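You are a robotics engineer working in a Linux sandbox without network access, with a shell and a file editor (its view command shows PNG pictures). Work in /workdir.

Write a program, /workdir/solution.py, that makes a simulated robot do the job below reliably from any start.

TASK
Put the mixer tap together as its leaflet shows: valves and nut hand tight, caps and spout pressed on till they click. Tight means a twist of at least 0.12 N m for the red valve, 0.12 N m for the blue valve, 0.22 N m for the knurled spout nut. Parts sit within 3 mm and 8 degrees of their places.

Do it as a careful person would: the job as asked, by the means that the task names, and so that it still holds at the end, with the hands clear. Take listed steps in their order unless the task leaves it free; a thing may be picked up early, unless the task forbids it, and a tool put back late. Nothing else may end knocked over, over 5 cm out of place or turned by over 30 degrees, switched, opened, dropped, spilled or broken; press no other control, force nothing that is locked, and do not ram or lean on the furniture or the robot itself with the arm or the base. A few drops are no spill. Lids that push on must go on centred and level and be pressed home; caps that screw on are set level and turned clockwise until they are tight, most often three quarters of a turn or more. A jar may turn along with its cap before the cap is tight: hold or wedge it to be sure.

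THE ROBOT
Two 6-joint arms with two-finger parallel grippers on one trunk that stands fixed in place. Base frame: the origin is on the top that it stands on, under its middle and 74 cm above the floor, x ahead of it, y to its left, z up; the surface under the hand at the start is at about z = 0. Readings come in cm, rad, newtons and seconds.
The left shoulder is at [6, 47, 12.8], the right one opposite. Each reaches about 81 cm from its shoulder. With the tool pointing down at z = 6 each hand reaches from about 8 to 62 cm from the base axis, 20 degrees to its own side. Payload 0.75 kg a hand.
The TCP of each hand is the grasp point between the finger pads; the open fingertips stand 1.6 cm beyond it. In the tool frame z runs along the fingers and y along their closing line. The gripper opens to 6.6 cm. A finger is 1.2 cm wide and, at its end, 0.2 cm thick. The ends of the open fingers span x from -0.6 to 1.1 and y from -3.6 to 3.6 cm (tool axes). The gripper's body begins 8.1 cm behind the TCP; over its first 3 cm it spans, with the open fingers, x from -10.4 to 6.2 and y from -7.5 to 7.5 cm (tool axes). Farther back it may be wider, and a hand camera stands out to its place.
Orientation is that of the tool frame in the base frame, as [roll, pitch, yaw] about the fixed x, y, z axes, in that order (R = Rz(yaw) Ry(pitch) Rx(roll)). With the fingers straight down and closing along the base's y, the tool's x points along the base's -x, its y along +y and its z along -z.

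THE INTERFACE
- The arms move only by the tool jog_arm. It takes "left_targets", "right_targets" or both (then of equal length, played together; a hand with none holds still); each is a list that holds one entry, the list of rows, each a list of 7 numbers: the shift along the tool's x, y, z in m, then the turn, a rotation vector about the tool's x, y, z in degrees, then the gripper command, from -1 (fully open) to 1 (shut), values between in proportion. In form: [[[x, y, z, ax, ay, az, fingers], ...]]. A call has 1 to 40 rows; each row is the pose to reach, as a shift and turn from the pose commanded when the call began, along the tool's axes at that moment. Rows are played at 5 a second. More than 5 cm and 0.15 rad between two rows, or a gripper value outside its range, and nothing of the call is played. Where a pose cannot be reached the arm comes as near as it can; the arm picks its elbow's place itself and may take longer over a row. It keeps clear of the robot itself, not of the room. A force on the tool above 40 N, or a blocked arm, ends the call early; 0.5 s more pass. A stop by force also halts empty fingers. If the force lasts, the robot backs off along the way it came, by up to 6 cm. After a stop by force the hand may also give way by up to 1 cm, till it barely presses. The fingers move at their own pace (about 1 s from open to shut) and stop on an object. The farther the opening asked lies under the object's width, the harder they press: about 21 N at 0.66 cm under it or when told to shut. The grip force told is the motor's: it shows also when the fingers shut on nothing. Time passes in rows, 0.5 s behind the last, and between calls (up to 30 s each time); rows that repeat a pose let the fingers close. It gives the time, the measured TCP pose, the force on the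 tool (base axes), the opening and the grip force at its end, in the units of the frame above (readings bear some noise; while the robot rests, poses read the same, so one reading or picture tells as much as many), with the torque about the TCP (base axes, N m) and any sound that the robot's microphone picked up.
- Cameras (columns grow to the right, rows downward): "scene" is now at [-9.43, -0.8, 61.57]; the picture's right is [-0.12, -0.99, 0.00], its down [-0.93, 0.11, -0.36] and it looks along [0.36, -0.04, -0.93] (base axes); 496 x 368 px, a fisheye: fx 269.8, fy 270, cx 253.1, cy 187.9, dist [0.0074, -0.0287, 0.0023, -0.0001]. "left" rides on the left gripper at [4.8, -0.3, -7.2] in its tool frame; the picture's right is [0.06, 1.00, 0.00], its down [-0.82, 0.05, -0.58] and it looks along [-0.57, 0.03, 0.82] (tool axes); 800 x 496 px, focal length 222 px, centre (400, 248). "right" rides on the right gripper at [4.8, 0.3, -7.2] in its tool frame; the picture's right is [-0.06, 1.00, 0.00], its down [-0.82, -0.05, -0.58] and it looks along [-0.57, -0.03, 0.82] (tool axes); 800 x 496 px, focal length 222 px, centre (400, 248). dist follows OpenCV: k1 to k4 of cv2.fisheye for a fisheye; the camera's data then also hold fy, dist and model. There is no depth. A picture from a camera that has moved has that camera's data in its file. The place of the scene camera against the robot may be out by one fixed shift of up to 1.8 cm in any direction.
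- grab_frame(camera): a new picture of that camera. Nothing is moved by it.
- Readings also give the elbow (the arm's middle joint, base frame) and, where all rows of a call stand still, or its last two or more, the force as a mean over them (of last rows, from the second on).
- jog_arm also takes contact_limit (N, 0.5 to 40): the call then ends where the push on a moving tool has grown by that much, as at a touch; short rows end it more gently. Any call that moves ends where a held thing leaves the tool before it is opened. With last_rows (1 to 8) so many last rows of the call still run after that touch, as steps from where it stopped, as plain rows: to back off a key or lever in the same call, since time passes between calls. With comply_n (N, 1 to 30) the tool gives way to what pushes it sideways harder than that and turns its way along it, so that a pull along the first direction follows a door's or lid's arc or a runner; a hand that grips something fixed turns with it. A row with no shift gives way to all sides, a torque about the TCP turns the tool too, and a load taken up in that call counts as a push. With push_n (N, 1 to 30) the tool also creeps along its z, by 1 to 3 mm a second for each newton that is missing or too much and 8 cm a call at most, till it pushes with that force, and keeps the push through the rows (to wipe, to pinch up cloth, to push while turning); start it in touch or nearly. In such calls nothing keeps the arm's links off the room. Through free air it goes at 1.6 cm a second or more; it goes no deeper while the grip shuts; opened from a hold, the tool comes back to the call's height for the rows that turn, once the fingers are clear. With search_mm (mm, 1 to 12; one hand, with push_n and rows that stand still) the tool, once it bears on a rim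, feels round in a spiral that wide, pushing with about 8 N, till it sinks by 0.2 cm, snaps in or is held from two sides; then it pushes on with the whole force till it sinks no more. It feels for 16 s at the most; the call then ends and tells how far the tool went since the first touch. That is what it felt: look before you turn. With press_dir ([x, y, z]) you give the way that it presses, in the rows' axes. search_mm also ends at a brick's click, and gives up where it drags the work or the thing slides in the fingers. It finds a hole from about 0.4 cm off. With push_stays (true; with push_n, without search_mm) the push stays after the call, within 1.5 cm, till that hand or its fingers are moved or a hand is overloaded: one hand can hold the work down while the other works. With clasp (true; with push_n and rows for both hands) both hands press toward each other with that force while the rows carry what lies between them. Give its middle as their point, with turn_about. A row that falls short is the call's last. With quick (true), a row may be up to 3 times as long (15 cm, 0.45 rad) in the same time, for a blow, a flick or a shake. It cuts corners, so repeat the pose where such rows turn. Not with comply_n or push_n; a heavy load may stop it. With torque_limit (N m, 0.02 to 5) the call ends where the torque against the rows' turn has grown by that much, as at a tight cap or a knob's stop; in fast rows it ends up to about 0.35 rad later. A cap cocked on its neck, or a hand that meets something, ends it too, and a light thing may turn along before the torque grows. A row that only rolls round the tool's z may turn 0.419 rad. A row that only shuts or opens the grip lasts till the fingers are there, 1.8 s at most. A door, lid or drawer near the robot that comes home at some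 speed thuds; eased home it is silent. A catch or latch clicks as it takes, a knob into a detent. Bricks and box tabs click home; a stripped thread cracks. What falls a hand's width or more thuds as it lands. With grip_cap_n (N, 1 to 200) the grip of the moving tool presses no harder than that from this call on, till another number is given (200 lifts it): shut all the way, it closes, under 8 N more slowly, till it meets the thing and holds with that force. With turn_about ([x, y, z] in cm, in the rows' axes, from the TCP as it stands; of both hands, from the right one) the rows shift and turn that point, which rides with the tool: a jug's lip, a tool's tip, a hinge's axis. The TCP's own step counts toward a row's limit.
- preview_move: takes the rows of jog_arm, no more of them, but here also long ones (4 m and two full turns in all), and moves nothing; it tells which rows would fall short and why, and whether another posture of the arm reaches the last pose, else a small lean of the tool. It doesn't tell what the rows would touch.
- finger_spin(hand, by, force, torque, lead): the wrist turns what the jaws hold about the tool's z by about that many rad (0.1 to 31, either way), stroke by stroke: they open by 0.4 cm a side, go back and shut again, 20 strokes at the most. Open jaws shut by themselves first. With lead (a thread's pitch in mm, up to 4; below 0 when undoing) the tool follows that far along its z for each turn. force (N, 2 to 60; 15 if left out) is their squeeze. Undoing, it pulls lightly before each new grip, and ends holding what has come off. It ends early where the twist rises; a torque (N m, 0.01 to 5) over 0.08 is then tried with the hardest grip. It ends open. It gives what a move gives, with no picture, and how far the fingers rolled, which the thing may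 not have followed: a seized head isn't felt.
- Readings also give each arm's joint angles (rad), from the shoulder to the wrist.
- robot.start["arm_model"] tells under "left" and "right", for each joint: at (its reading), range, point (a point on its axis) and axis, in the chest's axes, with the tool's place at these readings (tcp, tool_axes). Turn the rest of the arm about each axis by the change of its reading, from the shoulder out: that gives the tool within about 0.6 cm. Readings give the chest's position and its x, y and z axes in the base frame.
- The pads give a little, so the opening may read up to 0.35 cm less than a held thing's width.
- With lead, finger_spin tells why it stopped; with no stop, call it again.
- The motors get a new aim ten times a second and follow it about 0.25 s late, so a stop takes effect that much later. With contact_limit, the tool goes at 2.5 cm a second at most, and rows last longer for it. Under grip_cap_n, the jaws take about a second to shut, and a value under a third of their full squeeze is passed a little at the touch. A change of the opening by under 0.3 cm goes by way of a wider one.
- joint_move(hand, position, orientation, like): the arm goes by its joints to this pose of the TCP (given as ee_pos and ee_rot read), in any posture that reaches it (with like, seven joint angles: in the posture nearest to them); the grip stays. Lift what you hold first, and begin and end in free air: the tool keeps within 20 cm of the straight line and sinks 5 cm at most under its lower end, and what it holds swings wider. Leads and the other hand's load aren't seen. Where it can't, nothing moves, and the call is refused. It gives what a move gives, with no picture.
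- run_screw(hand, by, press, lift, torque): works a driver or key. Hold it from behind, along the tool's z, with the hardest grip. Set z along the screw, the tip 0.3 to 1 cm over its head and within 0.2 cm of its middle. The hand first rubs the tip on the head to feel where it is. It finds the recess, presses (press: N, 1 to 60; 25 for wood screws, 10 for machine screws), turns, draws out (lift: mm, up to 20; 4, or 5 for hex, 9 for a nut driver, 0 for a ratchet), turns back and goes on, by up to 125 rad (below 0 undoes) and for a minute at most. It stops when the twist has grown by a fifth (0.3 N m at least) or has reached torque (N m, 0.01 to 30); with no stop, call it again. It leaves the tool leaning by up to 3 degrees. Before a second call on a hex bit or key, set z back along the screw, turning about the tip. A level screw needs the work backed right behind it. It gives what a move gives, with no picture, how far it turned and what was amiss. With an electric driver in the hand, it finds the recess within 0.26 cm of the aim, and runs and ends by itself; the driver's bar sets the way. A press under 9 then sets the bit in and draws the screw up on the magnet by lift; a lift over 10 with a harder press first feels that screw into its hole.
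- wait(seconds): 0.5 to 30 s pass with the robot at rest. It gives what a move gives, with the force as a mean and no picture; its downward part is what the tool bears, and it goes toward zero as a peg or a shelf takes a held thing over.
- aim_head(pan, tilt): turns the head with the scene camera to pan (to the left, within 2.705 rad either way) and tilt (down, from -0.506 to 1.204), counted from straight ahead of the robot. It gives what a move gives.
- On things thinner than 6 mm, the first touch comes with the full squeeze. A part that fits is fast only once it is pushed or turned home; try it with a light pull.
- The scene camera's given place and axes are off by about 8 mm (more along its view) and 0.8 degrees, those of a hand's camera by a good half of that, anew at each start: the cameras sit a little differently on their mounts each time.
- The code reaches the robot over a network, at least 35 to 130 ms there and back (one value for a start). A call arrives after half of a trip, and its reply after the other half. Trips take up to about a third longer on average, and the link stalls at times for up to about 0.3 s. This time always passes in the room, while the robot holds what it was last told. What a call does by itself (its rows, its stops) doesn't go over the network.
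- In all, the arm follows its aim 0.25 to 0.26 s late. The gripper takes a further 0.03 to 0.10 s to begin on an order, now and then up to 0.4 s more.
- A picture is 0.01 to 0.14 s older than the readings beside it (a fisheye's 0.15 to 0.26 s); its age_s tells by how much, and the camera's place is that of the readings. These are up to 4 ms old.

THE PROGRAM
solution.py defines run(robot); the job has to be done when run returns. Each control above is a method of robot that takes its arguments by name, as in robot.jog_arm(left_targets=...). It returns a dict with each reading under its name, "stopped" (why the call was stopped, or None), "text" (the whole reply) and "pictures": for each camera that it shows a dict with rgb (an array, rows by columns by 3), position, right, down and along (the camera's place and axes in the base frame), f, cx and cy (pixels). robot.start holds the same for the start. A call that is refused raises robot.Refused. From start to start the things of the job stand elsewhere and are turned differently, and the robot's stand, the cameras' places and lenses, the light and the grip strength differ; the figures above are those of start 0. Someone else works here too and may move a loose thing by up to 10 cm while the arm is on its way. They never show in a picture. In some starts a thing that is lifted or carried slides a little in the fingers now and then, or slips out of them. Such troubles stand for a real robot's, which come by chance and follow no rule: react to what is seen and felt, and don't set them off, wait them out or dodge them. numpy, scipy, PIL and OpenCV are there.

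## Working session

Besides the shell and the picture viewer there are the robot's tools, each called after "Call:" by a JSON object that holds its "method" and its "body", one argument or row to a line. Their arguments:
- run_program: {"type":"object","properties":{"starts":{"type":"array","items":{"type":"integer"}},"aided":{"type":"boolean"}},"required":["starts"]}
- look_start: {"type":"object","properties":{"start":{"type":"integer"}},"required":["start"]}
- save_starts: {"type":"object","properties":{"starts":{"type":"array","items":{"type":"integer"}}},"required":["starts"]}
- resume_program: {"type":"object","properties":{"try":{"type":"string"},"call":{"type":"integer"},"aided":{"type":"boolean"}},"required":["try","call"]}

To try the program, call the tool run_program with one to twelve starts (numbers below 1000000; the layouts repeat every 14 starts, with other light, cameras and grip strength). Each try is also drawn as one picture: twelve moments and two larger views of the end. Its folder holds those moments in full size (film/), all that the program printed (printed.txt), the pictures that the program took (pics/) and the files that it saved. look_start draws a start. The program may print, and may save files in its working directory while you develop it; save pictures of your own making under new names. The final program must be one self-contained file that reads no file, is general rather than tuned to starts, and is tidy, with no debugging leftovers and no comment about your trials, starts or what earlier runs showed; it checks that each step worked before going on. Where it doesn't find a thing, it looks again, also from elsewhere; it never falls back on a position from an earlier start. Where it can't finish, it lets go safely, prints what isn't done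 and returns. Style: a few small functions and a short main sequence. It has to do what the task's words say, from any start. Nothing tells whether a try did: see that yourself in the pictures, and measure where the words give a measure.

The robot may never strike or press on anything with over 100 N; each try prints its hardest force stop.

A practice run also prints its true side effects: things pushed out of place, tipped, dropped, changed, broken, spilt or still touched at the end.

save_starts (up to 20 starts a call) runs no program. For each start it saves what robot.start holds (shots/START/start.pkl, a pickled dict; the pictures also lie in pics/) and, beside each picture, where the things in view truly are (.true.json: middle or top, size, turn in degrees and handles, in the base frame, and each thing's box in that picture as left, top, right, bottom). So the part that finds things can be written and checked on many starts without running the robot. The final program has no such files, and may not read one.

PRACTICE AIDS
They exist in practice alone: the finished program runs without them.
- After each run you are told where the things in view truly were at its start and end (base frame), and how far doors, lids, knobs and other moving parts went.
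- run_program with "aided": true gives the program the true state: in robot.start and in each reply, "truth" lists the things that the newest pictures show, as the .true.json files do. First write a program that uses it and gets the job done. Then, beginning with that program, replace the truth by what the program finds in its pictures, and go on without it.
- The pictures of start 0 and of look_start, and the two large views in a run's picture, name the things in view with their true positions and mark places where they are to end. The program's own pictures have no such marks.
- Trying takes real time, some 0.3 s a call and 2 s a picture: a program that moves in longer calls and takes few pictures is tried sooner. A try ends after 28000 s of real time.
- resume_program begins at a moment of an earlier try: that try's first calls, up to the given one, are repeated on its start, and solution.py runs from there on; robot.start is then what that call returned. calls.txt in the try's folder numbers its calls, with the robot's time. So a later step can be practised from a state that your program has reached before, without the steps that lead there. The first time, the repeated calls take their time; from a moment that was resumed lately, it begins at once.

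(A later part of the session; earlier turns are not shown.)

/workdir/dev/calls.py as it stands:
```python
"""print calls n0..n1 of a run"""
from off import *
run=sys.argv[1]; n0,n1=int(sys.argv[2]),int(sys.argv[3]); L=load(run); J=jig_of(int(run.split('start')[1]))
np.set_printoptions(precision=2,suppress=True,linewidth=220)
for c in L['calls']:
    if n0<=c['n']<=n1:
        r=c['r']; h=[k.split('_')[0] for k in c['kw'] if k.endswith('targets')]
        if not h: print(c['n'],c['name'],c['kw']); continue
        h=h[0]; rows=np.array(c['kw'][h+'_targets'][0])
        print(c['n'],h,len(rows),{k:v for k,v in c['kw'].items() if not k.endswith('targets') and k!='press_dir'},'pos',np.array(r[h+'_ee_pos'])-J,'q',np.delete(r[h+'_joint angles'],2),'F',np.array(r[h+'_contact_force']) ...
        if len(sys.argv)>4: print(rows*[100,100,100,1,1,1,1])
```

View /workdir/tmp/a.png

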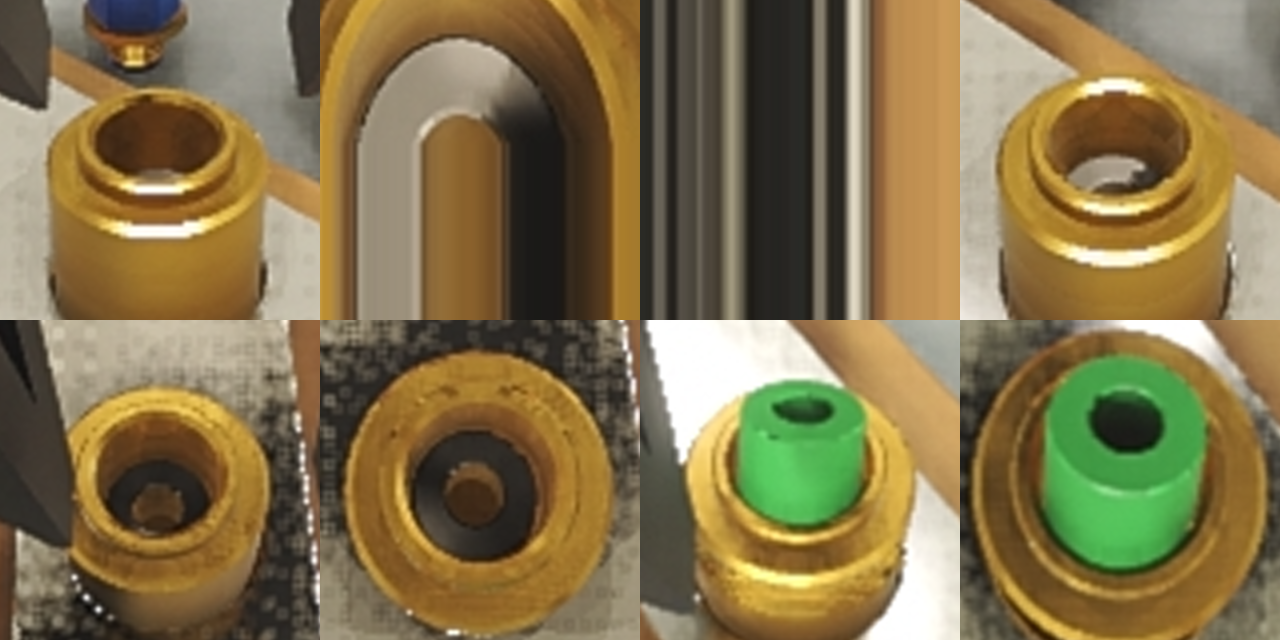

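```bash
cd /workdir; for s in 28 37 41 29 36 39; do echo == $s; grep "limiter+0" runs/020_start$s/notes.txt | grep -v "tap \|bore" | head -${N:-9} | cut -c1-150; done; python dev/calls.py 020_start28 163 169
```

```text
== 28
149 254s limiter+0: STEP flow limiter 0.00
149 254s limiter+0: LEG 1.28 right [-10.14 10.51 0.11] 0.01
151 258s limiter+0: located 0.67 [0.04 0.07 0.10]
153 260s limiter+0: located 0.62 [-0.00 -0.01 -0.08]
157 264s limiter+0: down [-0.02 0.00 0.01] [0.20 2.90 2.90]
158 265s limiter+0: width 1.59
158 265s limiter+0: grip 1.59 [-0.03 0.00 -0.05]
161 270s limiter+0: hold 0.62 50 [-0.03 0.02 0.07 -0.02 -0.59 0.00] | true [1.40 2.10 8.30] tilt 0 yaw 104.00
165 275s limiter+0: hop [0.01 -0.05 6.18] | true [0.00 -0.10 6.30] tilt 0 yaw 105.00
== 37
151 252s limiter+0: STEP flow limiter 0.00
151 252s limiter+0: LEG 2.34 right [15.27 5.08 0.14] 18.00
153 255s limiter+0: located 0.70 [0.09 0.16 -0.01]
155 257s limiter+0: located 0.63 [0.03 0.03 -0.19]
159 262s limiter+0: down [-0.06 0.02 -0.04] [1.70 1.90 2.20]
160 263s limiter+0: width 1.57
160 263s limiter+0: grip 1.57 [-0.08 0.00 -0.12]
164 268s limiter+0: hold 0.72 48 [-0.04 0.00 0.03 0.02 -0.44 -0.01] | true [1.60 1.90 8.70] tilt 1 yaw 84.00
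168 274s limiter+0: hop [-0.04 -0.08 6.21] | true [0.00 -0.20 6.30] tilt 0 yaw 84.00
== 41
152 256s limiter+0: STEP flow limiter 0.00
152 256s limiter+0: LEG 2.46 left [1.67 21.19 -0.03] 18.00
155 265s limiter+0: located 0.69 [-0.00 -0.02 0.00]
157 267s limiter+0: located 0.69 [0.01 -0.02 -0.05]
161 271s limiter+0: down [0.02 0.05 -0.05] [-0.40 0.80 1.40]
162 273s limiter+0: width 1.57
162 273s limiter+0: grip 1.57 [-0.24 0.00 -0.14]
165 278s limiter+0: hold 0.67 43 [-0.06 0.02 0.05 0.00 -0.16 -0.01] | true [1.10 -2.10 8.50] tilt 0 yaw 74.00
170 284s limiter+0: hop [0.07 -0.04 6.16] | true [0.00 0.10 6.30] tilt 1 yaw 74.00
== 29
182 306s limiter+0: STEP flow limiter 0.00
182 306s limiter+0: LEG 2.70 left [8.95 6.94 0.12] 18.00
185 315s limiter+0: located 0.61 [0.16 0.07 -0.06]
188 318s limiter+0: located 0.63 [0.05 -0.04 -0.15]
192 323s limiter+0: down [-0.07 -0.08 -0.08] [1.80 -0.50 1.30]
193 324s limiter+0: width 1.59
193 324s limiter+0: grip 1.59 [-0.08 0.00 -0.19]
196 329s limiter+0: hold 0.60 44 [-0.04 0.02 0.09 -0.00 -0.68 0.00] | true [1.20 -2.10 8.10] tilt 0 yaw 152.00
200 335s limiter+0: hop [-0.03 -0.03 6.20] | true [-0.10 0.10 6.20] tilt 1 yaw 152.00
== 36
153 265s limiter+0: STEP flow limiter 0.00
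153 265s limiter+0: LEG 2.01 right [7.13 -16.87 -0.04] 10.00
158 278s limiter+0: located 0.60 [0.05 -0.01 0.03]
160 280s limiter+0: located 0.57 [0.06 0.03 0.02]
164 285s limiter+0: down [0.03 -0.05 0.02] [0.50 -0.20 2.30]
165 286s limiter+0: width 1.58
165 286s limiter+0: grip 1.58 [-0.14 0.00 -0.15]
169 296s limiter+0: hold 0.35 42 [0.06 -0.00 0.03 0.01 0.08 0.00] | true [1.50 -1.80 8.40] tilt 1 yaw -166.00
173 302s limiter+0: hop [-0.01 0.10 6.21] | true [0.10 0.10 6.20] tilt 1 yaw -167.00
== 39
152 271s limiter+0: STEP flow limiter 0.00
152 271s limiter+0: LEG 2.50 left [18.99 23.45 -0.00] 18.00
155 281s limiter+0: located 0.65 [0.11 -0.03 0.02]
157 282s limiter+0: located 0.64 [0.01 -0.03 -0.10]
161 287s limiter+0: down [-0.02 -0.02 -0.00] [0.40 -0.80 2.50]
162 289s limiter+0: width 1.56
162 289s limiter+0: grip 1.56 [-0.03 0.00 -0.11]
165 294s limiter+0: hold 0.67 46 [-0.06 0.02 0.06 -0.01 0.01 0.00] | true [1.10 -2.20 8.30] tilt 0 yaw 73.00
169 300s limiter+0: hop [0.01 -0.06 6.21] | true [-0.10 0.00 6.20] tilt 1 yaw 73.00
163 right 2 {} pos [0.04 0.47 9.55] q [ 1.03  0.58  1.16 -0.04  1.38 -0.04] F [0.5 3.4 2.3] w 1.59 
164 right 4 {} pos [0.02 0.37 8.73] q [ 1.03  0.59  1.17 -0.04  1.38 -0.04] F [-1.8 -1.   2.1] w 1.59 
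165 right 4 {} pos [0.02 0.39 8.71] q [ 1.03  0.59  1.17 -0.04  1.38 -0.04] F [-0.7  1.9  4.4] w 1.59 
166 right 1 {} pos [0.08 0.31 8.5 ] q [ 1.03  0.6   1.17 -0.05  1.38 -0.04] F [-2.7 -4.9 -0.6] w 2.78 
167 right 5 {} pos [ 0.09  0.27 10.72] q [ 1.03  0.59  1.11 -0.05  1.45 -0.04] F [-0.9 -0.9 -4.7] w 2.78 
168 right 1 {} pos [-1.14 -1.82 10.69] q [ 1.02  0.49  1.27 -0.05  1.38 -0.04] F [3.9 7.7 0.5] w 2.78 
169 grab_frame {'camera': 'right'}
```

```bash
cd /workdir; grep -n "^SEAT" tmp/src018/30_models.py; grep -h "seat.*\(hop\|step\)\|limiter.*\(hop\|step\)" runs/018_start*/notes.txt | cut -d' ' -f3-12 | head -90 | paste - - | column -t | cut -c1-200
```

```text
109:SEAT = Kind("valve seat", bush("white"), 1.3, 1.7, LIP, 6.05, 3.6, tilts=[90])bash: column: command not found
```

```bash
cd /workdir; grep "handle-9\|handle+9" runs/020_start40/notes.txt | grep -v "tap " | head -75 | cut -c1-150
```

```text
568 916s handle+9: STEP cross handle 9.00
568 916s handle+9: LEG 0.61 left [-17.34 29.39 -0.06] 0.00
571 924s handle+9: located 0.38 [0.19 -0.15 -0.11]
573 926s handle+9: located 0.40 [0.03 -0.02 -0.06]
577 931s handle+9: down [0.03 0.04 -0.03] [0.80 -1.50 2.30]
578 932s handle+9: width 2.56
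578 932s handle+9: grip 2.56 [0.00 0.00 -0.13]
581 938s handle+9: hold 0.37 171 [0.00 0.02 -0.04 0.08 1.86 -0.17] | true [1.80 -1.90 13.40] tilt 2 yaw 89.00
585 944s handle+9: hop [0.02 -0.13 11.40] | true [-0.20 -0.10 11.50] tilt 2 yaw 89.00
586 945s handle+9: step [0.22 -0.01 10.35] | true [-0.10 0.00 10.50] tilt 2 yaw 89.00
587 946s handle+9: step [0.21 -0.01 10.06] | true [-0.10 0.00 10.30] tilt 1 yaw 89.00
588 947s handle+9: step [0.19 -0.01 9.43] | true [-0.10 0.00 9.60] tilt 1 yaw 89.00
589 948s handle+9: step [0.18 -0.04 8.95] | true [-0.10 0.00 9.10] tilt 1 yaw 89.00
596 954s handle+9: seen 0.26 [0.26 0.27 1.48 0.69 0.62 0.27] | true [-0.20 0.30 9.40] tilt 24 yaw 89.00
600 957s handle+9: seen 0.30 [0.60 0.18 1.53 -8.34 -17.35 -0.13] | true [-0.20 0.30 9.40] tilt 24 yaw 90.00
600 957s handle+9: TROUBLE the cross handle does not sit on its place
602 965s handle+9: LEG 2.36 left [-2.23 26.16 -0.01] 0.00
604 968s handle+9: located 0.35 [0.25 -0.15 -0.08]
606 970s handle+9: located 0.35 [0.02 -0.02 -0.13]
610 974s handle+9: down [-0.15 0.03 -0.07] [-0.30 -0.10 1.60]
611 976s handle+9: width 2.54
611 976s handle+9: grip 2.54 [0.00 0.00 -0.09]
615 984s handle+9: hold 0.37 173 [-0.01 0.04 -0.05 0.09 0.41 -0.06] | true [1.60 1.90 13.30] tilt 2 yaw 90.00
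618 989s handle+9: hop [-0.06 0.02 11.49] | true [0.00 0.00 8.80] tilt 0 yaw 89.00
619 990s handle+9: step [-0.01 0.05 10.70] | true [0.00 0.00 8.80] tilt 0 yaw 89.00
620 991s handle+9: step [0.02 0.03 10.70] | true [0.00 0.00 8.80] tilt 0 yaw 89.00
625 997s handle+9: hop [0.09 0.02 10.71] | true [0.10 0.00 10.70] tilt 2 yaw 90.00
631 1005s handle+9: hop [0.09 -0.04 11.31] | true [0.10 -0.10 11.30] tilt 2 yaw 90.00
636 1011s handle+9: hop [-0.01 0.03 11.12] | true [0.00 0.00 8.80] tilt 0 yaw 89.00
637 1012s handle+9: step [0.09 0.01 10.70] | true [0.10 0.00 10.70] tilt 2 yaw 89.00
638 1013s handle+9: step [0.10 0.01 10.71] | true [0.00 0.00 8.80] tilt 0 yaw 89.00
643 1020s handle+9: hop [-0.01 -0.00 10.72] | true [0.00 0.00 8.80] tilt 0 yaw 89.00
648 1026s handle+9: hop [-0.04 0.11 10.73] | true [0.00 0.00 8.80] tilt 0 yaw 89.00
651 1029s handle+9: hold 0.39 172 [0.03 -0.01 -0.01 0.03 1.00 -0.06] | true [1.50 1.60 12.90] tilt 3 yaw 89.00
655 1035s handle+9: hop [0.19 -0.07 11.55] | true [0.20 -0.10 11.50] tilt 2 yaw 90.00
659 1040s handle+9: hop [0.01 -0.08 11.41] | true [0.00 0.00 8.80] tilt 0 yaw 89.00
660 1041s handle+9: step [0.02 0.04 10.75] | true [0.00 0.00 8.80] tilt 0 yaw 89.00
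661 1042s handle+9: step [0.05 0.00 10.75] | true [0.10 0.00 8.80] tilt 0 yaw 88.00
666 1048s handle+9: hop [0.10 0.00 10.77] | true [0.10 0.00 8.70] tilt 1 yaw 88.00
671 1054s handle+9: hop [-0.04 0.08 10.76] | true [0.00 0.10 10.70] tilt 2 yaw 90.00
675 1059s handle+9: hop [-0.05 0.03 10.77] | true [0.10 0.00 8.80] tilt 0 yaw 88.00
680 1066s handle+9: hop [-0.04 0.11 10.77] | true [0.10 0.00 8.80] tilt 0 yaw 88.00
683 1070s handle+9: hold 0.38 173 [-0.00 -0.00 0.03 0.04 0.64 -0.08] | true [1.60 1.70 13.20] tilt 2 yaw 89.00
686 1074s handle+9: hop [0.12 0.09 11.30] | true [0.10 0.00 8.80] tilt 0 yaw 88.00
687 1075s handle+9: step [0.08 0.10 10.80] | true [0.10 0.00 8.80] tilt 0 yaw 88.00
688 1076s handle+9: step [0.12 0.04 10.81] | true [0.10 0.00 8.80] tilt 0 yaw 88.00
693 1082s handle+9: hop [-0.00 0.10 10.79] | true [0.10 0.00 8.80] tilt 0 yaw 88.00
698 1088s handle+9: hop [0.09 0.00 10.81] | true [0.10 0.00 8.80] tilt 0 yaw 88.00
703 1094s handle+9: hop [-0.02 0.02 10.81] | true [0.10 0.00 8.80] tilt 0 yaw 88.00
708 1101s handle+9: hop [0.05 0.00 10.83] | true [0.10 0.00 8.80] tilt 0 yaw 88.00
713 1107s handle+9: hop [-0.03 0.08 10.81] | true [0.10 0.00 8.80] tilt 0 yaw 88.00
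715 1110s handle+9: TROUBLE the cross handle did not go in
718 1116s handle+9: hold 0.32 170 [0.00 -0.02 0.02 0.03 -0.31 -0.09] | true [-7.30 -1.20 2.20] tilt 1 yaw -1.00
724 1125s handle+9: LEG 2.60 left [-7.04 25.92 0.00] 10.00
726 1127s handle+9: located 0.34 [-0.09 0.05 -0.01]
728 1129s handle+9: located 0.34 [0.04 -0.01 -0.03]
732 1134s handle+9: down [-0.03 -0.00 0.05] [1.70 -0.40 3.10]
733 1135s handle+9: width 2.41
733 1135s handle+9: grip 2.41 [0.00 0.00 0.00]
737 1142s handle+9: hold 0.40 162 [0.04 0.02 0.05 0.02 -1.25 -0.13] | true [-2.00 -1.60 13.30] tilt 0 yaw -90.00
741 1148s handle+9: hop [0.03 -0.04 11.59] | true [-0.10 0.10 11.40] tilt 1 yaw -90.00
745 1153s handle+9: hop [0.10 -0.10 11.30] | true [-0.10 0.00 11.00] tilt 1 yaw -90.00
746 1154s handle+9: step [0.11 -0.12 10.94] | true [-0.10 0.00 10.70] tilt 1 yaw -90.00
747 1155s handle+9: step [0.12 -0.14 10.91] | true [0.00 0.00 10.80] tilt 0 yaw -90.00
752 1161s handle+9: hop [0.12 -0.10 10.89] | true [0.00 0.00 10.80] tilt 0 yaw -90.00
758 1169s handle+9: hop [-0.14 0.13 11.72] | true [-0.30 0.30 11.60] tilt 1 yaw -90.00
764 1176s handle+9: hop [-0.03 -0.08 11.64] | true [-0.20 0.00 11.50] tilt 0 yaw -90.00
769 1183s handle+9: hop [-0.05 0.11 11.73] | true [-0.20 0.30 11.60] tilt 0 yaw -90.00
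772 1186s handle+9: hold 0.41 163 [-0.01 0.03 0.01 0.06 -1.42 -0.03] | true [-1.80 -1.70 13.10] tilt 1 yaw -90.00
776 1192s handle+9: hop [0.04 -0.11 11.44] | true [-0.10 0.00 11.30] tilt 2 yaw -90.00
777 1193s handle+9: step [0.04 -0.09 10.81] | true [-0.10 0.00 10.80] tilt 1 yaw -90.00
778 1194s handle+9: step [0.05 -0.10 10.82] | true [0.00 0.00 8.80] tilt 0 yaw 88.00
784 1202s handle+9: hop [0.04 -0.14 10.78] | true [-0.10 0.00 10.80] tilt 0 yaw -90.00
790 1210s handle+9: hop [0.08 -0.09 10.79] | true [0.00 0.00 8.80] tilt 0 yaw 88.00
796 1217s handle+9: hop [0.08 -0.07 10.92] | true [-0.10 0.10 10.90] tilt 1 yaw -90.00
```

```bash
cd /workdir; python dev/calls.py 020_start40 588 597 | cut -c1-170; grep -h "seat.*\(hop\|step\)\|limiter.*\(hop\|step\)" runs/018_start*/notes.txt | cut -d' ' -f4-14 | tr -d '[]|' | sed 's/true//;s/tilt//;s/yaw.*//' | head -84 | paste - - - | cut -c1-200
```

```text
588 left 2 {} pos [ 0.24  9.34 11.77] q [0.89 0.62 1.01 0.04 1.48 0.16] F [ 2.7 -0.2  2.1] w 2.49 
589 left 2 {} pos [ 0.24  9.31 11.29] q [0.89 0.63 1.02 0.04 1.47 0.17] F [ 8.3 -6.1  5.1] w 2.49 
590 left 1 {} pos [-0.24  9.3  10.75] q [0.9  0.63 1.03 0.05 1.47 0.17] F [ 1.  -1.5  2.9] w 3.68 
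591 left 6 {} pos [-0.39  9.58 13.64] q [0.9  0.63 0.94 0.05 1.59 0.17] F [-0.2  2.  -3.3] w 3.68 
592 left 3 {} pos [-0.37  9.19 14.58] q [0.9  0.63 0.91 0.05 1.59 0.17] F [-0.3  1.2 -3.1] w 3.68 
593 left 1 {} pos [-2.21 11.13 14.5 ] q [0.9  0.51 1.11 0.06 1.52 0.16] F [ 6.7 -7.2  2.8] w 3.68 
594 grab_frame {'camera': 'left'}
595 left 3 {} pos [ 1.54  7.18 14.93] q [0.9  0.8  0.59 0.05 1.75 0.16] F [-8.1  8.8 -3.7] w 3.68 
596 grab_frame {'camera': 'left'}
597 left 1 {} pos [ 1.97  7.08 16.07] q [0.89 0.86 0.43 0.05 1.84 0.16] F [-6.8  9.  -2.1] w 3.68 
hop -0.06 0.07 6.06   0.00 0.00 6.00  1	step -0.10 0.03 5.57   0.00 -0.10 5.50  1	hop -0.03 -0.08 6.04   0.00 0.00 5.90  1
hop -0.05 -0.01 5.85   0.00 -0.10 5.80  1	hop -0.02 -0.10 6.01   0.00 -0.10 6.10  0	hop 0.02 -0.05 6.03   0.10 -0.10 6.10  1
hop -0.00 0.01 6.20   0.10 0.10 5.90  1	hop -0.04 -0.13 6.21   0.00 -0.10 5.90  0	hop 0.17 -0.06 6.50   0.30 0.00 6.20  8
hop -0.15 -0.02 6.20   -0.10 0.00 5.80  12	step -0.14 -0.01 6.17   -0.10 0.00 5.80  12	hop -0.08 -0.05 6.22   0.00 0.00 5.90  13
hop 0.05 0.08 6.40   0.10 0.10 6.10  14	hop -0.11 -0.09 6.19   0.00 0.00 5.90  14	step -0.10 -0.08 6.18   0.00 0.00 5.80  14
hop 0.03 0.02 6.37   0.10 0.10 6.00  15	hop 0.07 0.02 6.39   0.20 0.10 6.00  14	hop 0.04 0.14 6.46   0.20 0.20 6.10  14
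hop 0.02 -0.04 6.38   0.20 0.00 6.00  14	hop -0.13 -0.08 6.17   0.00 0.00 5.80  14	step -0.13 -0.07 6.16   0.00 0.00 5.80  14
hop 0.01 -0.04 6.30   0.10 0.00 6.00  14	hop -0.12 -0.07 6.18   0.00 0.00 5.90  14	step -0.12 -0.08 6.15   0.00 0.00 5.80  14
hop -0.11 -0.06 6.16   0.00 0.00 5.90  14	hop 0.21 0.18 6.45   0.30 0.30 6.10  14	hop -0.11 -0.09 6.16   0.00 0.00 5.90  14
step -0.11 -0.09 6.16   0.00 0.00 5.90  14	hop -0.14 -0.15 6.14   0.00 -0.10 5.90  14	hop 0.05 -0.04 6.16   0.10 0.00 6.10  0
step 0.03 0.02 5.91   0.10 0.10 5.80  0	hop -0.04 0.07 6.14   0.00 0.10 6.10  1	step 0.02 0.01 5.73   0.10 0.00 5.70  0
hop -0.11 -0.07 6.17   -0.10 -0.10 6.10  1	step 0.02 0.04 5.89   0.10 0.00 5.90  1	hop 0.09 -0.03 6.24   0.10 0.00 6.20  1
hop -0.13 -0.04 6.26   -0.10 0.00 6.30  0	hop 0.04 0.02 6.22   0.00 0.10 6.20  0	hop 0.01 -0.02 6.10   0.00 0.10 6.10  1
step -0.01 -0.03 5.73   0.00 0.10 5.70  1	hop -0.10 -0.16 6.05   -0.10 0.00 5.90  1	hop -0.04 -0.12 5.88   0.00 -0.10 5.80  0
hop -0.10 -0.03 6.07   -0.10 0.10 5.80  2	step -0.10 -0.03 6.04   -0.10 0.00 5.70  1	hop -0.04 0.03 6.10   0.00 0.00 6.00  0
step 0.00 0.07 5.69   0.00 0.10 5.60  0	hop -0.12 -0.07 6.17   -0.10 0.00 6.20  0	step -0.08 -0.03 5.78   -0.10 0.00 5.90  0
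hop -0.06 -0.14 6.07   0.00 -0.10 5.90  0	step -0.04 -0.11 5.50   0.00 -0.10 5.40  0	hop -0.06 0.08 6.07   0.10 0.00 5.80  0
step -0.03 0.13 6.06   0.10 0.00 5.80  1	hop -0.06 0.07 6.07   0.10 0.00 5.80  1	hop -0.09 0.03 6.09   0.00 -0.10 5.80  1
hop -0.13 0.04 6.12   0.00 0.00 5.80  1	hop -0.16 0.13 6.11   0.00 0.00 5.70  10	hop 0.37 -0.01 6.57   0.50 0.00 6.40  1
hop 0.00 0.03 6.41   0.10 -0.10 6.20  5	hop -0.12 0.03 6.12   0.00 0.00 5.90  5	step -0.13 0.04 6.13   0.00 0.00 5.90  5
hop -0.08 0.10 6.07   0.00 0.00 5.80  5	hop -0.08 0.03 6.11   0.00 0.00 5.90  5	hop 0.16 -0.13 6.57   0.30 -0.20 6.40  2
hop -0.14 -0.00 6.12   -0.10 0.00 5.90  3	step -0.11 0.06 6.12   0.00 0.00 5.90  2	hop -0.10 0.01 6.06   0.00 -0.10 5.90  2
step -0.03 0.08 6.03   0.10 0.00 5.90  2	hop 0.12 -0.10 6.30   0.10 -0.10 6.30  2	hop 0.01 0.02 5.86   0.00 0.00 5.80  1
hop 0.06 0.06 6.40   0.20 0.10 6.10  12	hop -0.06 -0.03 6.29   0.10 0.00 6.00  14	hop 0.17 0.03 6.46   0.40 0.10 6.10  15
hop 0.03 0.09 6.39   0.20 0.20 6.00  15	hop -0.05 -0.08 6.35   0.10 0.00 6.00  15	hop -0.26 -0.09 5.91   -0.10 0.00 5.60  14
hop 0.04 -0.03 6.27   -0.10 0.10 6.20  0	hop -0.04 0.03 6.33   -0.10 0.10 6.30  0	hop 0.03 0.07 6.33   -0.10 0.20 6.30  1
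hop -0.06 -0.05 6.35   -0.20 0.10 6.30  1	hop 0.02 -0.05 6.17   -0.10 0.10 6.20  0	step 0.06 -0.04 5.84   0.00 0.10 5.80  0
hop -0.02 -0.06 5.88   0.10 0.00 5.80  1	hop -0.02 0.00 6.05   0.10 0.00 6.00  0	step 0.02 0.02 5.47   0.10 0.00 5.40  1
```

```bash
cd /workdir; grep "handle-9\|handle+9" runs/020_start30/notes.txt | grep -v "tap \|located\|width\|down" | head -60 | cut -c1-150; echo ...;  grep "handle-9\|handle+9" runs/020_start30/notes.txt | grep "TROUBLE\|seen\|LEG" | cut -c1-150
```

```text
611 1025s handle+9: STEP cross handle 9.00
611 1025s handle+9: LEG 0.87 left [-1.58 24.98 -0.02] 0.01
621 1042s handle+9: grip 2.64 [0.00 0.00 -0.27]
625 1049s handle+9: hold 0.39 163 [-0.00 0.04 0.02 0.08 1.15 0.02] | true [-1.80 -1.80 13.40] tilt 2 yaw -1.00
629 1055s handle+9: hop [0.03 -0.16 11.48] | true [0.10 -0.10 11.30] tilt 2 yaw -1.00
630 1056s handle+9: step [0.01 -0.18 11.49] | true [0.00 -0.10 11.30] tilt 1 yaw 0.00
635 1062s handle+9: hop [-0.08 -0.10 11.12] | true [-0.10 0.00 10.90] tilt 2 yaw 0.00
636 1063s handle+9: step [-0.09 -0.09 10.33] | true [-0.10 0.00 10.10] tilt 2 yaw -1.00
637 1064s handle+9: step [-0.04 -0.07 9.65] | true [0.00 0.10 9.40] tilt 2 yaw 0.00
638 1064s handle+9: step [-0.06 -0.08 9.47] | true [0.00 0.10 9.30] tilt 2 yaw -1.00
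645 1074s handle+9: hop [0.51 0.15 11.68] | true [0.50 0.30 11.50] tilt 2 yaw 0.00
651 1081s handle+9: hop [-0.05 0.20 11.73] | true [0.00 0.30 11.50] tilt 3 yaw -1.00
655 1085s handle+9: hop [-0.01 -0.26 11.49] | true [0.00 -0.10 11.20] tilt 3 yaw -1.00
656 1086s handle+9: step [-0.02 -0.27 11.53] | true [0.00 -0.10 11.20] tilt 3 yaw 0.00
662 1094s handle+9: hop [-0.03 0.10 11.73] | true [0.00 0.30 11.50] tilt 3 yaw -1.00
666 1098s handle+9: hold 0.41 160 [0.01 -0.00 0.08 -0.01 1.76 0.01] | true [-1.70 -1.60 13.20] tilt 3 yaw 0.00
670 1104s handle+9: hop [-0.03 0.18 11.63] | true [0.00 0.30 11.50] tilt 2 yaw -1.00
675 1110s handle+9: hop [0.08 -0.23 11.50] | true [0.10 -0.10 11.40] tilt 2 yaw -1.00
677 1112s handle+9: step [-0.02 -0.06 10.72] | true [0.00 0.00 10.50] tilt 2 yaw -1.00
678 1113s handle+9: step [-0.01 -0.14 10.39] | true [0.00 0.00 10.20] tilt 2 yaw -1.00
679 1114s handle+9: step [-0.01 -0.11 9.94] | true [0.00 0.00 9.80] tilt 2 yaw 0.00
680 1115s handle+9: step [-0.05 -0.06 9.40] | true [0.00 0.00 9.20] tilt 2 yaw -1.00
681 1116s handle+9: step [-0.04 -0.06 8.83] | true [0.00 0.00 8.70] tilt 2 yaw -1.00
687 1121s handle+9: seen 0.39 [-0.02 -0.04 -0.04 -0.82 -0.22 0.00] | true [0.00 0.10 8.80] tilt 0 yaw 0.00
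687 1121s handle-9: STEP cross handle -9.00
687 1121s handle-9: LEG 3.62 right [-12.00 24.93 -0.03] 26.00
704 1148s handle-9: grip 2.51 [0.00 0.00 -0.01]
707 1154s handle-9: hold 0.25 148 [-0.05 -0.00 -0.01 0.02 -3.88 -0.08] | true [2.00 1.90 12.70] tilt 13 yaw 0.00
711 1160s handle-9: hop [0.09 0.11 11.51] | true [0.00 0.00 10.90] tilt 9 yaw 0.00
715 1165s handle-9: hop [-0.02 -0.05 11.33] | true [-0.10 -0.20 10.80] tilt 9 yaw 0.00
716 1166s handle-9: step [0.01 0.08 10.74] | true [-0.10 -0.10 10.10] tilt 10 yaw 1.00
717 1167s handle-9: step [0.05 0.11 10.58] | true [-0.10 -0.10 9.90] tilt 10 yaw 0.00
723 1174s handle-9: hop [0.21 0.41 11.70] | true [0.10 0.30 11.00] tilt 10 yaw 0.00
728 1181s handle-9: hop [-0.08 -0.14 11.43] | true [-0.20 -0.30 10.80] tilt 9 yaw 0.00
729 1182s handle-9: step [0.02 0.03 10.92] | true [-0.10 -0.10 10.30] tilt 10 yaw 0.00
730 1183s handle-9: step [0.08 0.05 10.55] | true [-0.10 -0.10 9.90] tilt 10 yaw 0.00
731 1184s handle-9: step [0.09 0.06 10.54] | true [0.00 -0.10 9.90] tilt 9 yaw 0.00
736 1190s handle-9: hop [0.04 0.05 10.62] | true [-0.10 -0.10 10.00] tilt 9 yaw 0.00
741 1196s handle-9: hop [0.00 0.02 10.78] | true [-0.10 -0.10 10.00] tilt 13 yaw 0.00
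745 1201s handle-9: hold 0.31 148 [-0.02 -0.02 0.02 -0.02 -2.15 0.05] | true [1.60 1.80 12.60] tilt 13 yaw 0.00
748 1205s handle-9: hop [-0.12 -0.14 11.43] | true [-0.20 -0.20 10.90] tilt 10 yaw 0.00
749 1206s handle-9: step [0.05 -0.03 10.86] | true [-0.10 -0.10 10.30] tilt 11 yaw 0.00
750 1207s handle-9: step [0.08 0.04 10.51] | true [-0.10 -0.10 9.90] tilt 11 yaw 0.00
751 1208s handle-9: step [0.10 0.04 10.50] | true [-0.10 -0.10 9.90] tilt 11 yaw 0.00
757 1215s handle-9: hop [0.30 0.33 11.58] | true [0.10 0.20 11.00] tilt 10 yaw 0.00
762 1222s handle-9: hop [0.06 -0.08 11.24] | true [-0.10 -0.20 10.80] tilt 9 yaw 0.00
763 1222s handle-9: step [0.10 0.04 10.51] | true [0.00 -0.10 10.00] tilt 9 yaw 0.00
764 1223s handle-9: step [0.11 0.06 10.38] | true [0.00 -0.10 9.90] tilt 9 yaw 0.00
769 1230s handle-9: hop [0.08 0.07 10.37] | true [-0.10 -0.10 9.90] tilt 9 yaw 0.00
774 1236s handle-9: hop [0.07 0.03 10.42] | true [-0.10 -0.10 10.00] tilt 9 yaw 0.00
778 1240s handle-9: hop [0.09 0.05 10.50] | true [-0.10 -0.10 9.90] tilt 10 yaw 0.00
782 1245s handle-9: hold 0.28 146 [-0.01 -0.00 -0.02 -0.02 0.11 0.02] | true [1.70 1.60 13.20] tilt 10 yaw 0.00
785 1249s handle-9: hop [0.05 0.02 11.43] | true [-0.10 -0.10 10.90] tilt 9 yaw 0.00
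786 1250s handle-9: step [0.02 0.01 11.09] | true [-0.10 -0.10 10.50] tilt 10 yaw 0.00
787 1251s handle-9: step [0.07 0.09 10.56] | true [-0.10 -0.10 9.90] tilt 10 yaw 0.00
788 1252s handle-9: step [0.08 0.11 10.54] | true [-0.10 -0.10 9.90] tilt 10 yaw 0.00
793 1258s handle-9: hop [0.11 0.11 10.48] | true [-0.10 -0.10 9.90] tilt 9 yaw 0.00
798 1264s handle-9: hop [0.11 0.08 10.47] | true [0.00 -0.10 9.90] tilt 9 yaw 0.00
802 1269s handle-9: hop [0.10 0.07 10.54] | true [-0.10 -0.10 9.90] tilt 10 yaw 0.00
807 1275s handle-9: hop [0.09 0.08 10.57] | true [-0.10 -0.10 9.90] tilt 11 yaw 0.00
...
611 1025s handle+9: LEG 0.87 left [-1.58 24.98 -0.02] 0.01
687 1121s handle+9: seen 0.39 [-0.02 -0.04 -0.04 -0.82 -0.22 0.00] | true [0.00 0.10 8.80] tilt 0 yaw 0.00
687 1121s handle-9: LEG 3.62 right [-12.00 24.93 -0.03] 26.00
813 1283s handle-9: TROUBLE the cross handle did not go in
821 1296s handle-9: LEG 4.16 right [-11.97 24.92 0.00] 20.00
941 1453s handle-9: TROUBLE the cross handle did not go in
950 1470s handle-9: LEG 3.71 right [-11.85 25.00 0.00] 20.00
1072 1622s handle-9: TROUBLE the cross handle did not go in
1082 1637s handle-9: LEG 3.71 right [-12.09 24.97 0.00] 20.00
1203 1793s handle-9: TROUBLE the cross handle did not go in
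1213 1812s handle-9: LEG 4.05 right [-11.92 24.99 0.00] 26.00
1248 1859s handle-9: seen 0.32 [0.03 0.01 0.01 0.60 0.66 1.42] | true [-0.10 0.00 8.80] tilt 0 yaw 92.00
```

```bash
cd /workdir; grep "spout+0" runs/020_start38/notes.txt | grep -v "located\|width\|down" | head -50 | cut -c1-150; echo; grep "spout+0" runs/020_start30/notes.txt | grep -v "located\|width\|down" | head -24 | cut -c1-150
```

```text
995 1800s spout+0: STEP spout 0.00
995 1800s spout+0: LEG 0.74 right [5.01 -22.36 0.61] 0.01
1004 1812s spout+0: grip 1.80 [0.02 0.00 -0.05]
1008 1822s spout+0: hold 0.46 174 [-0.24 -0.05 0.06 0.06 2.51 -0.17] | true [-7.10 0.10 8.00] tilt 5 yaw -89.00
1008 1822s spout+0: tap 0.46 650 [-0.03 -0.16 0.03]
1012 1828s spout+0: hop [0.04 0.20 7.24] | true [-4.40 0.10 6.90] tilt 2 yaw -90.00
1017 1835s spout+0: hop [0.07 -0.07 7.21] | true [-4.40 -0.30 6.90] tilt 2 yaw -90.00
1022 1841s spout+0: hop [-0.00 0.04 7.21] | true [-4.40 -0.10 6.70] tilt 3 yaw -90.00
1027 1847s spout+0: hop [0.05 0.07 7.21] | true [-4.40 -0.20 6.70] tilt 3 yaw -90.00
1032 1854s spout+0: hop [-0.23 0.06 7.20] | true [-4.60 -0.10 6.60] tilt 4 yaw -90.00
1037 1860s spout+0: hop [-0.22 -0.19 7.21] | true [-4.60 -0.40 6.60] tilt 4 yaw -90.00
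1040 1863s spout+0: hold 0.48 174 [-0.01 -0.00 0.08 0.07 1.63 -0.15] | true [-6.80 0.00 8.30] tilt 4 yaw -90.00
1040 1863s spout+0: tap 0.46 653 [-0.04 -0.13 0.04]
1044 1869s spout+0: hop [0.08 -0.01 7.14] | true [-4.40 -0.10 6.80] tilt 3 yaw -90.00
1045 1870s spout+0: step [0.07 0.04 7.12] | true [-4.50 -0.20 6.70] tilt 3 yaw -91.00
1050 1876s spout+0: hop [0.03 0.01 7.12] | true [-4.40 -0.10 6.80] tilt 3 yaw -90.00
1055 1882s spout+0: hop [0.12 0.15 7.09] | true [-4.30 0.00 6.70] tilt 3 yaw -90.00
1060 1888s spout+0: hop [-0.36 0.05 7.08] | true [-4.70 -0.10 6.50] tilt 4 yaw -91.00
1065 1894s spout+0: hop [-0.27 -0.09 7.08] | true [-4.70 -0.30 6.40] tilt 5 yaw -90.00
1070 1900s spout+0: hop [0.18 0.25 7.09] | true [-4.20 0.00 6.40] tilt 5 yaw -91.00
1073 1903s spout+0: hold 0.44 178 [-0.09 -0.01 -0.04 -0.14 1.46 0.24] | true [-7.00 0.00 8.00] tilt 5 yaw -90.00
1073 1903s spout+0: tap 0.45 655 [-0.03 -0.17 0.03]
1077 1909s spout+0: hop [-0.06 0.02 7.16] | true [-4.30 -0.10 6.60] tilt 4 yaw -90.00
1078 1910s spout+0: step [0.23 0.26 7.14] | true [-4.30 -0.10 6.70] tilt 3 yaw -90.00
1083 1916s spout+0: hop [0.01 -0.04 7.14] | true [-4.30 -0.30 6.80] tilt 3 yaw -90.00
1088 1922s spout+0: hop [-0.04 0.08 7.12] | true [-4.40 -0.20 6.70] tilt 3 yaw -90.00
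1093 1928s spout+0: hop [-0.07 0.21 7.11] | true [-4.40 0.00 6.60] tilt 4 yaw -90.00
1098 1934s spout+0: hop [0.05 -0.01 7.12] | true [-4.30 -0.20 6.50] tilt 4 yaw -90.00
1103 1941s spout+0: hop [-0.14 -0.13 7.09] | true [-4.40 -0.30 6.30] tilt 5 yaw -91.00
1104 1942s spout+0: TROUBLE the spout did not go in
1110 1956s spout+0: hop [-0.25 -0.22 7.09] | true [8.70 -4.50 0.70] tilt 12 yaw 89.00
1111 1958s spout+0: step [0.16 0.22 6.94] | true [8.80 -4.40 0.70] tilt 12 yaw 88.00
1116 1964s spout+0: hop [0.05 0.11 6.97] | true [8.80 -4.50 0.70] tilt 12 yaw 87.00
1121 1970s spout+0: hop [0.15 -0.01 6.98] | true [8.90 4.40 0.70] tilt 12 yaw 88.00
1126 1976s spout+0: hop [0.00 0.25 6.99] | true [8.80 -4.20 0.70] tilt 12 yaw 88.00
1130 1981s spout+0: hop [0.05 0.02 6.97] | true [8.90 -4.50 0.70] tilt 12 yaw 88.00
1135 1986s spout+0: hop [0.02 -0.06 6.99] | true [8.80 4.40 0.90] tilt 11 yaw 87.00
1139 1993s spout+0: LEG 3.10 right [5.04 -22.32 0.60] 20.00
1148 2004s spout+0: grip 1.81 [-0.09 0.00 -0.22]
1152 2015s spout+0: hold 0.19 107 [0.02 -0.00 -0.01 0.01 -0.31 -0.00] | true [-6.00 0.10 9.10] tilt 14 yaw -91.00
1152 2015s spout+0: tap 0.45 577 [0.03 -0.20 0.11]
1156 2020s spout+0: hop [0.04 0.03 7.21] | true [-3.50 0.00 7.10] tilt 14 yaw -91.00
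1160 2025s spout+0: hop [0.05 -0.10 6.90] | true [-3.50 -0.10 6.70] tilt 15 yaw -91.00
1161 2026s spout+0: step [-0.02 0.00 6.07] | true [-3.50 -0.10 5.90] tilt 15 yaw -91.00
1162 2027s spout+0: step [0.00 -0.01 5.48] | true [-3.50 -0.10 5.30] tilt 15 yaw -91.00
1163 2029s spout+0: press  | true [-3.50 -0.20 3.50] tilt 16 yaw -91.00
1164 2031s spout+0: press  | true [-3.10 0.00 2.80] tilt 14 yaw -91.00
1165 2034s spout+0: press  | true [-3.10 0.00 2.80] tilt 14 yaw -91.00
1167 2037s spout+0: TROUBLE the spout did not go in
1172 2050s spout+0: hop [-0.19 0.04 7.08] | true [8.40 -4.40 2.40] tilt 14 yaw 90.00

1296 1926s spout+0: STEP spout 0.00
1296 1926s spout+0: LEG 0.68 right [5.04 -22.46 0.52] 0.08
1305 1940s spout+0: grip 1.79 [0.04 0.00 -0.07]
1309 1950s spout+0: hold 0.44 166 [-0.12 0.05 0.16 -0.09 0.71 -0.21] | true [-6.70 0.10 8.60] tilt 4 yaw -90.00
1309 1950s spout+0: tap 0.43 638 [-0.04 -0.07 -0.04]
1312 1955s spout+0: hop [0.21 -0.06 7.13] | true [-4.40 -0.10 6.80] tilt 3 yaw -90.00
1313 1956s spout+0: step [-0.03 0.10 7.06] | true [-4.50 -0.10 6.50] tilt 4 yaw -90.00
1318 1962s spout+0: hop [-0.22 -0.00 7.04] | true [-4.70 0.00 6.40] tilt 5 yaw -90.00
1323 1968s spout+0: hop [0.03 0.08 7.06] | true [-4.40 0.10 6.40] tilt 5 yaw -90.00
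1328 1974s spout+0: hop [-0.12 0.25 7.06] | true [-4.50 0.20 6.40] tilt 5 yaw -90.00
1333 1980s spout+0: hop [-0.04 -0.24 7.06] | true [-4.40 -0.30 6.40] tilt 5 yaw -90.00
1338 1985s spout+0: hop [-0.03 0.04 7.05] | true [-4.40 0.00 6.20] tilt 6 yaw -90.00
1342 1990s spout+0: hold 0.42 169 [-0.02 0.00 0.08 0.27 2.18 -0.20] | true [-7.10 -0.20 7.60] tilt 6 yaw -90.00
1342 1990s spout+0: tap 0.42 651 [-0.03 -0.04 -0.05]
1345 1994s spout+0: hop [0.08 0.08 7.18] | true [-4.30 0.10 6.70] tilt 4 yaw -91.00
1346 1995s spout+0: step [-0.00 0.14 6.96] | true [-4.50 0.00 6.30] tilt 5 yaw -90.00
1347 1996s spout+0: step [0.06 0.33 6.95] | true [-4.50 0.10 6.40] tilt 5 yaw -90.00
1353 2004s spout+0: hop [-0.11 0.02 6.93] | true [-4.60 0.10 6.40] tilt 5 yaw -90.00
1358 2010s spout+0: hop [-0.11 -0.11 6.91] | true [-4.40 -0.10 6.20] tilt 6 yaw -90.00
1363 2016s spout+0: hop [-0.01 0.27 6.93] | true [-4.30 0.20 6.10] tilt 7 yaw -90.00
1367 2021s spout+0: hop [-0.11 0.01 6.92] | true [-4.50 0.00 6.00] tilt 7 yaw -90.00
1372 2027s spout+0: hop [-0.04 -0.03 6.95] | true [-4.30 -0.10 6.10] tilt 7 yaw -90.00
1375 2030s spout+0: hold 0.42 166 [-0.04 -0.03 0.16 0.51 0.60 -0.21] | true [-6.90 0.20 8.10] tilt 7 yaw -90.00
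1375 2030s spout+0: tap 0.42 647 [-0.03 -0.07 -0.06]
```

```bash
cd /workdir; for s in 28 29 32 36 37 39 41; do grep "spout+0" runs/020_start$s/notes.txt | grep  "LEG\|grip\|hold\|hop\|step\|press" | cut -d' ' -f4- | cut -c1-130; done
```

```text
LEG 0.88 right [4.99 -22.42 0.56] 0.06
grip 1.78 [-0.09 0.00 -0.15]
hold 0.39 172 [0.05 -0.05 -0.00 -0.11 1.63 0.66] | true [-6.80 0.10 8.90] tilt 1 yaw -92.00
hop [-0.12 -0.01 7.03] | true [-4.50 0.20 6.90] tilt 2 yaw -91.00
step [-0.12 -0.02 6.26] | true [-4.50 0.10 6.10] tilt 1 yaw -91.00
step [-0.06 0.01 5.76] | true [-4.50 0.10 5.70] tilt 1 yaw -91.00
press snap | true [-4.60 0.10 5.10] tilt 1 yaw -91.00
LEG 1.51 right [5.13 -22.54 0.53] 9.99
grip 1.81 [-0.07 0.00 -0.16]
hold 0.58 156 [-0.11 -0.02 -0.07 -0.50 0.51 -0.08] | true [-7.40 0.00 8.60] tilt 2 yaw -90.00
hop [-0.14 -0.00 6.83] | true [-4.80 0.00 6.80] tilt 1 yaw -90.00
step [-0.23 -0.07 5.69] | true [-4.90 0.00 5.50] tilt 1 yaw -90.00
press snap | true [-4.90 0.00 4.80] tilt 2 yaw -90.00
LEG 1.39 right [4.99 -22.44 0.60] 9.97
grip 1.82 [-0.11 0.00 -0.11]
hold 0.59 146 [-0.04 0.01 -0.08 0.25 0.10 0.23] | true [-7.30 -0.10 9.00] tilt 0 yaw -91.00
hop [-0.12 -0.20 7.11] | true [-4.90 -0.10 7.10] tilt 1 yaw -91.00
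step [0.01 0.09 6.19] | true [-4.70 0.10 6.20] tilt 0 yaw -91.00
step [0.05 0.08 5.60] | true [-4.70 0.00 5.50] tilt 1 yaw -90.00
press  | true [-4.70 0.00 5.10] tilt 1 yaw -90.00
press snap | true [-4.70 0.00 5.10] tilt 0 yaw -90.00
LEG 1.53 right [5.06 -22.46 0.54] 9.99
grip 1.81 [0.06 0.00 -0.19]
hold 0.55 155 [-0.08 -0.02 -0.11 -0.23 1.35 0.36] | true [-7.30 0.20 8.90] tilt 2 yaw -91.00
hop [-0.04 -0.07 7.06] | true [-4.80 0.00 7.00] tilt 1 yaw -90.00
step [-0.12 -0.07 6.53] | true [-4.80 -0.10 6.30] tilt 1 yaw -90.00
step [-0.05 -0.04 5.75] | true [-4.80 -0.10 5.60] tilt 1 yaw -90.00
press  | true [-4.80 -0.10 5.00] tilt 1 yaw -90.00
press snap | true [-4.80 -0.10 5.00] tilt 1 yaw -90.00
LEG 0.70 right [4.98 -22.43 0.63] 0.05
grip 1.82 [-0.12 0.00 -0.11]
hold 0.56 168 [0.02 -0.03 -0.10 0.23 -0.12 0.36] | true [-7.00 0.20 9.10] tilt 0 yaw -92.00
hop [0.04 0.05 7.12] | true [-4.70 0.20 7.10] tilt 0 yaw -92.00
step [-0.20 -0.09 6.04] | true [-4.80 0.10 5.90] tilt 1 yaw -91.00
step [-0.17 -0.07 5.27] | true [-4.80 0.00 5.00] tilt 1 yaw -91.00
press snap | true [-4.80 0.10 5.00] tilt 1 yaw -92.00
LEG 1.45 right [4.99 -22.42 0.63] 10.03
grip 1.84 [0.02 0.00 -0.23]
hold 0.52 149 [0.11 -0.01 -0.01 -0.22 -0.49 0.52] | true [-7.10 -0.10 9.00] tilt 1 yaw -92.00
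hop [0.01 -0.19 7.02] | true [-4.70 -0.20 7.10] tilt 0 yaw -91.00
step [-0.09 -0.04 6.46] | true [-4.80 0.00 6.50] tilt 1 yaw -91.00
step [-0.00 -0.02 5.85] | true [-4.70 0.00 5.90] tilt 1 yaw -91.00
press  | true [-4.60 0.00 5.20] tilt 1 yaw -91.00
press snap | true [-4.70 0.10 5.10] tilt 1 yaw -91.00
LEG 1.48 right [5.07 -22.48 0.53] 9.98
grip 1.79 [-0.11 0.00 -0.17]
hold 0.54 150 [0.06 -0.07 -0.11 -0.22 0.28 0.02] | true [-7.30 0.10 8.90] tilt 1 yaw -90.00
hop [-0.07 0.04 7.20] | true [-4.80 0.10 7.20] tilt 1 yaw -90.00
step [-0.06 -0.04 6.21] | true [-4.90 0.20 6.10] tilt 1 yaw -90.00
step [-0.01 0.02 5.47] | true [-4.80 0.10 5.40] tilt 1 yaw -91.00
press  | true [-4.80 0.00 5.00] tilt 1 yaw -90.00
press snap | true [-4.70 0.00 5.10] tilt 0 yaw -90.00
```

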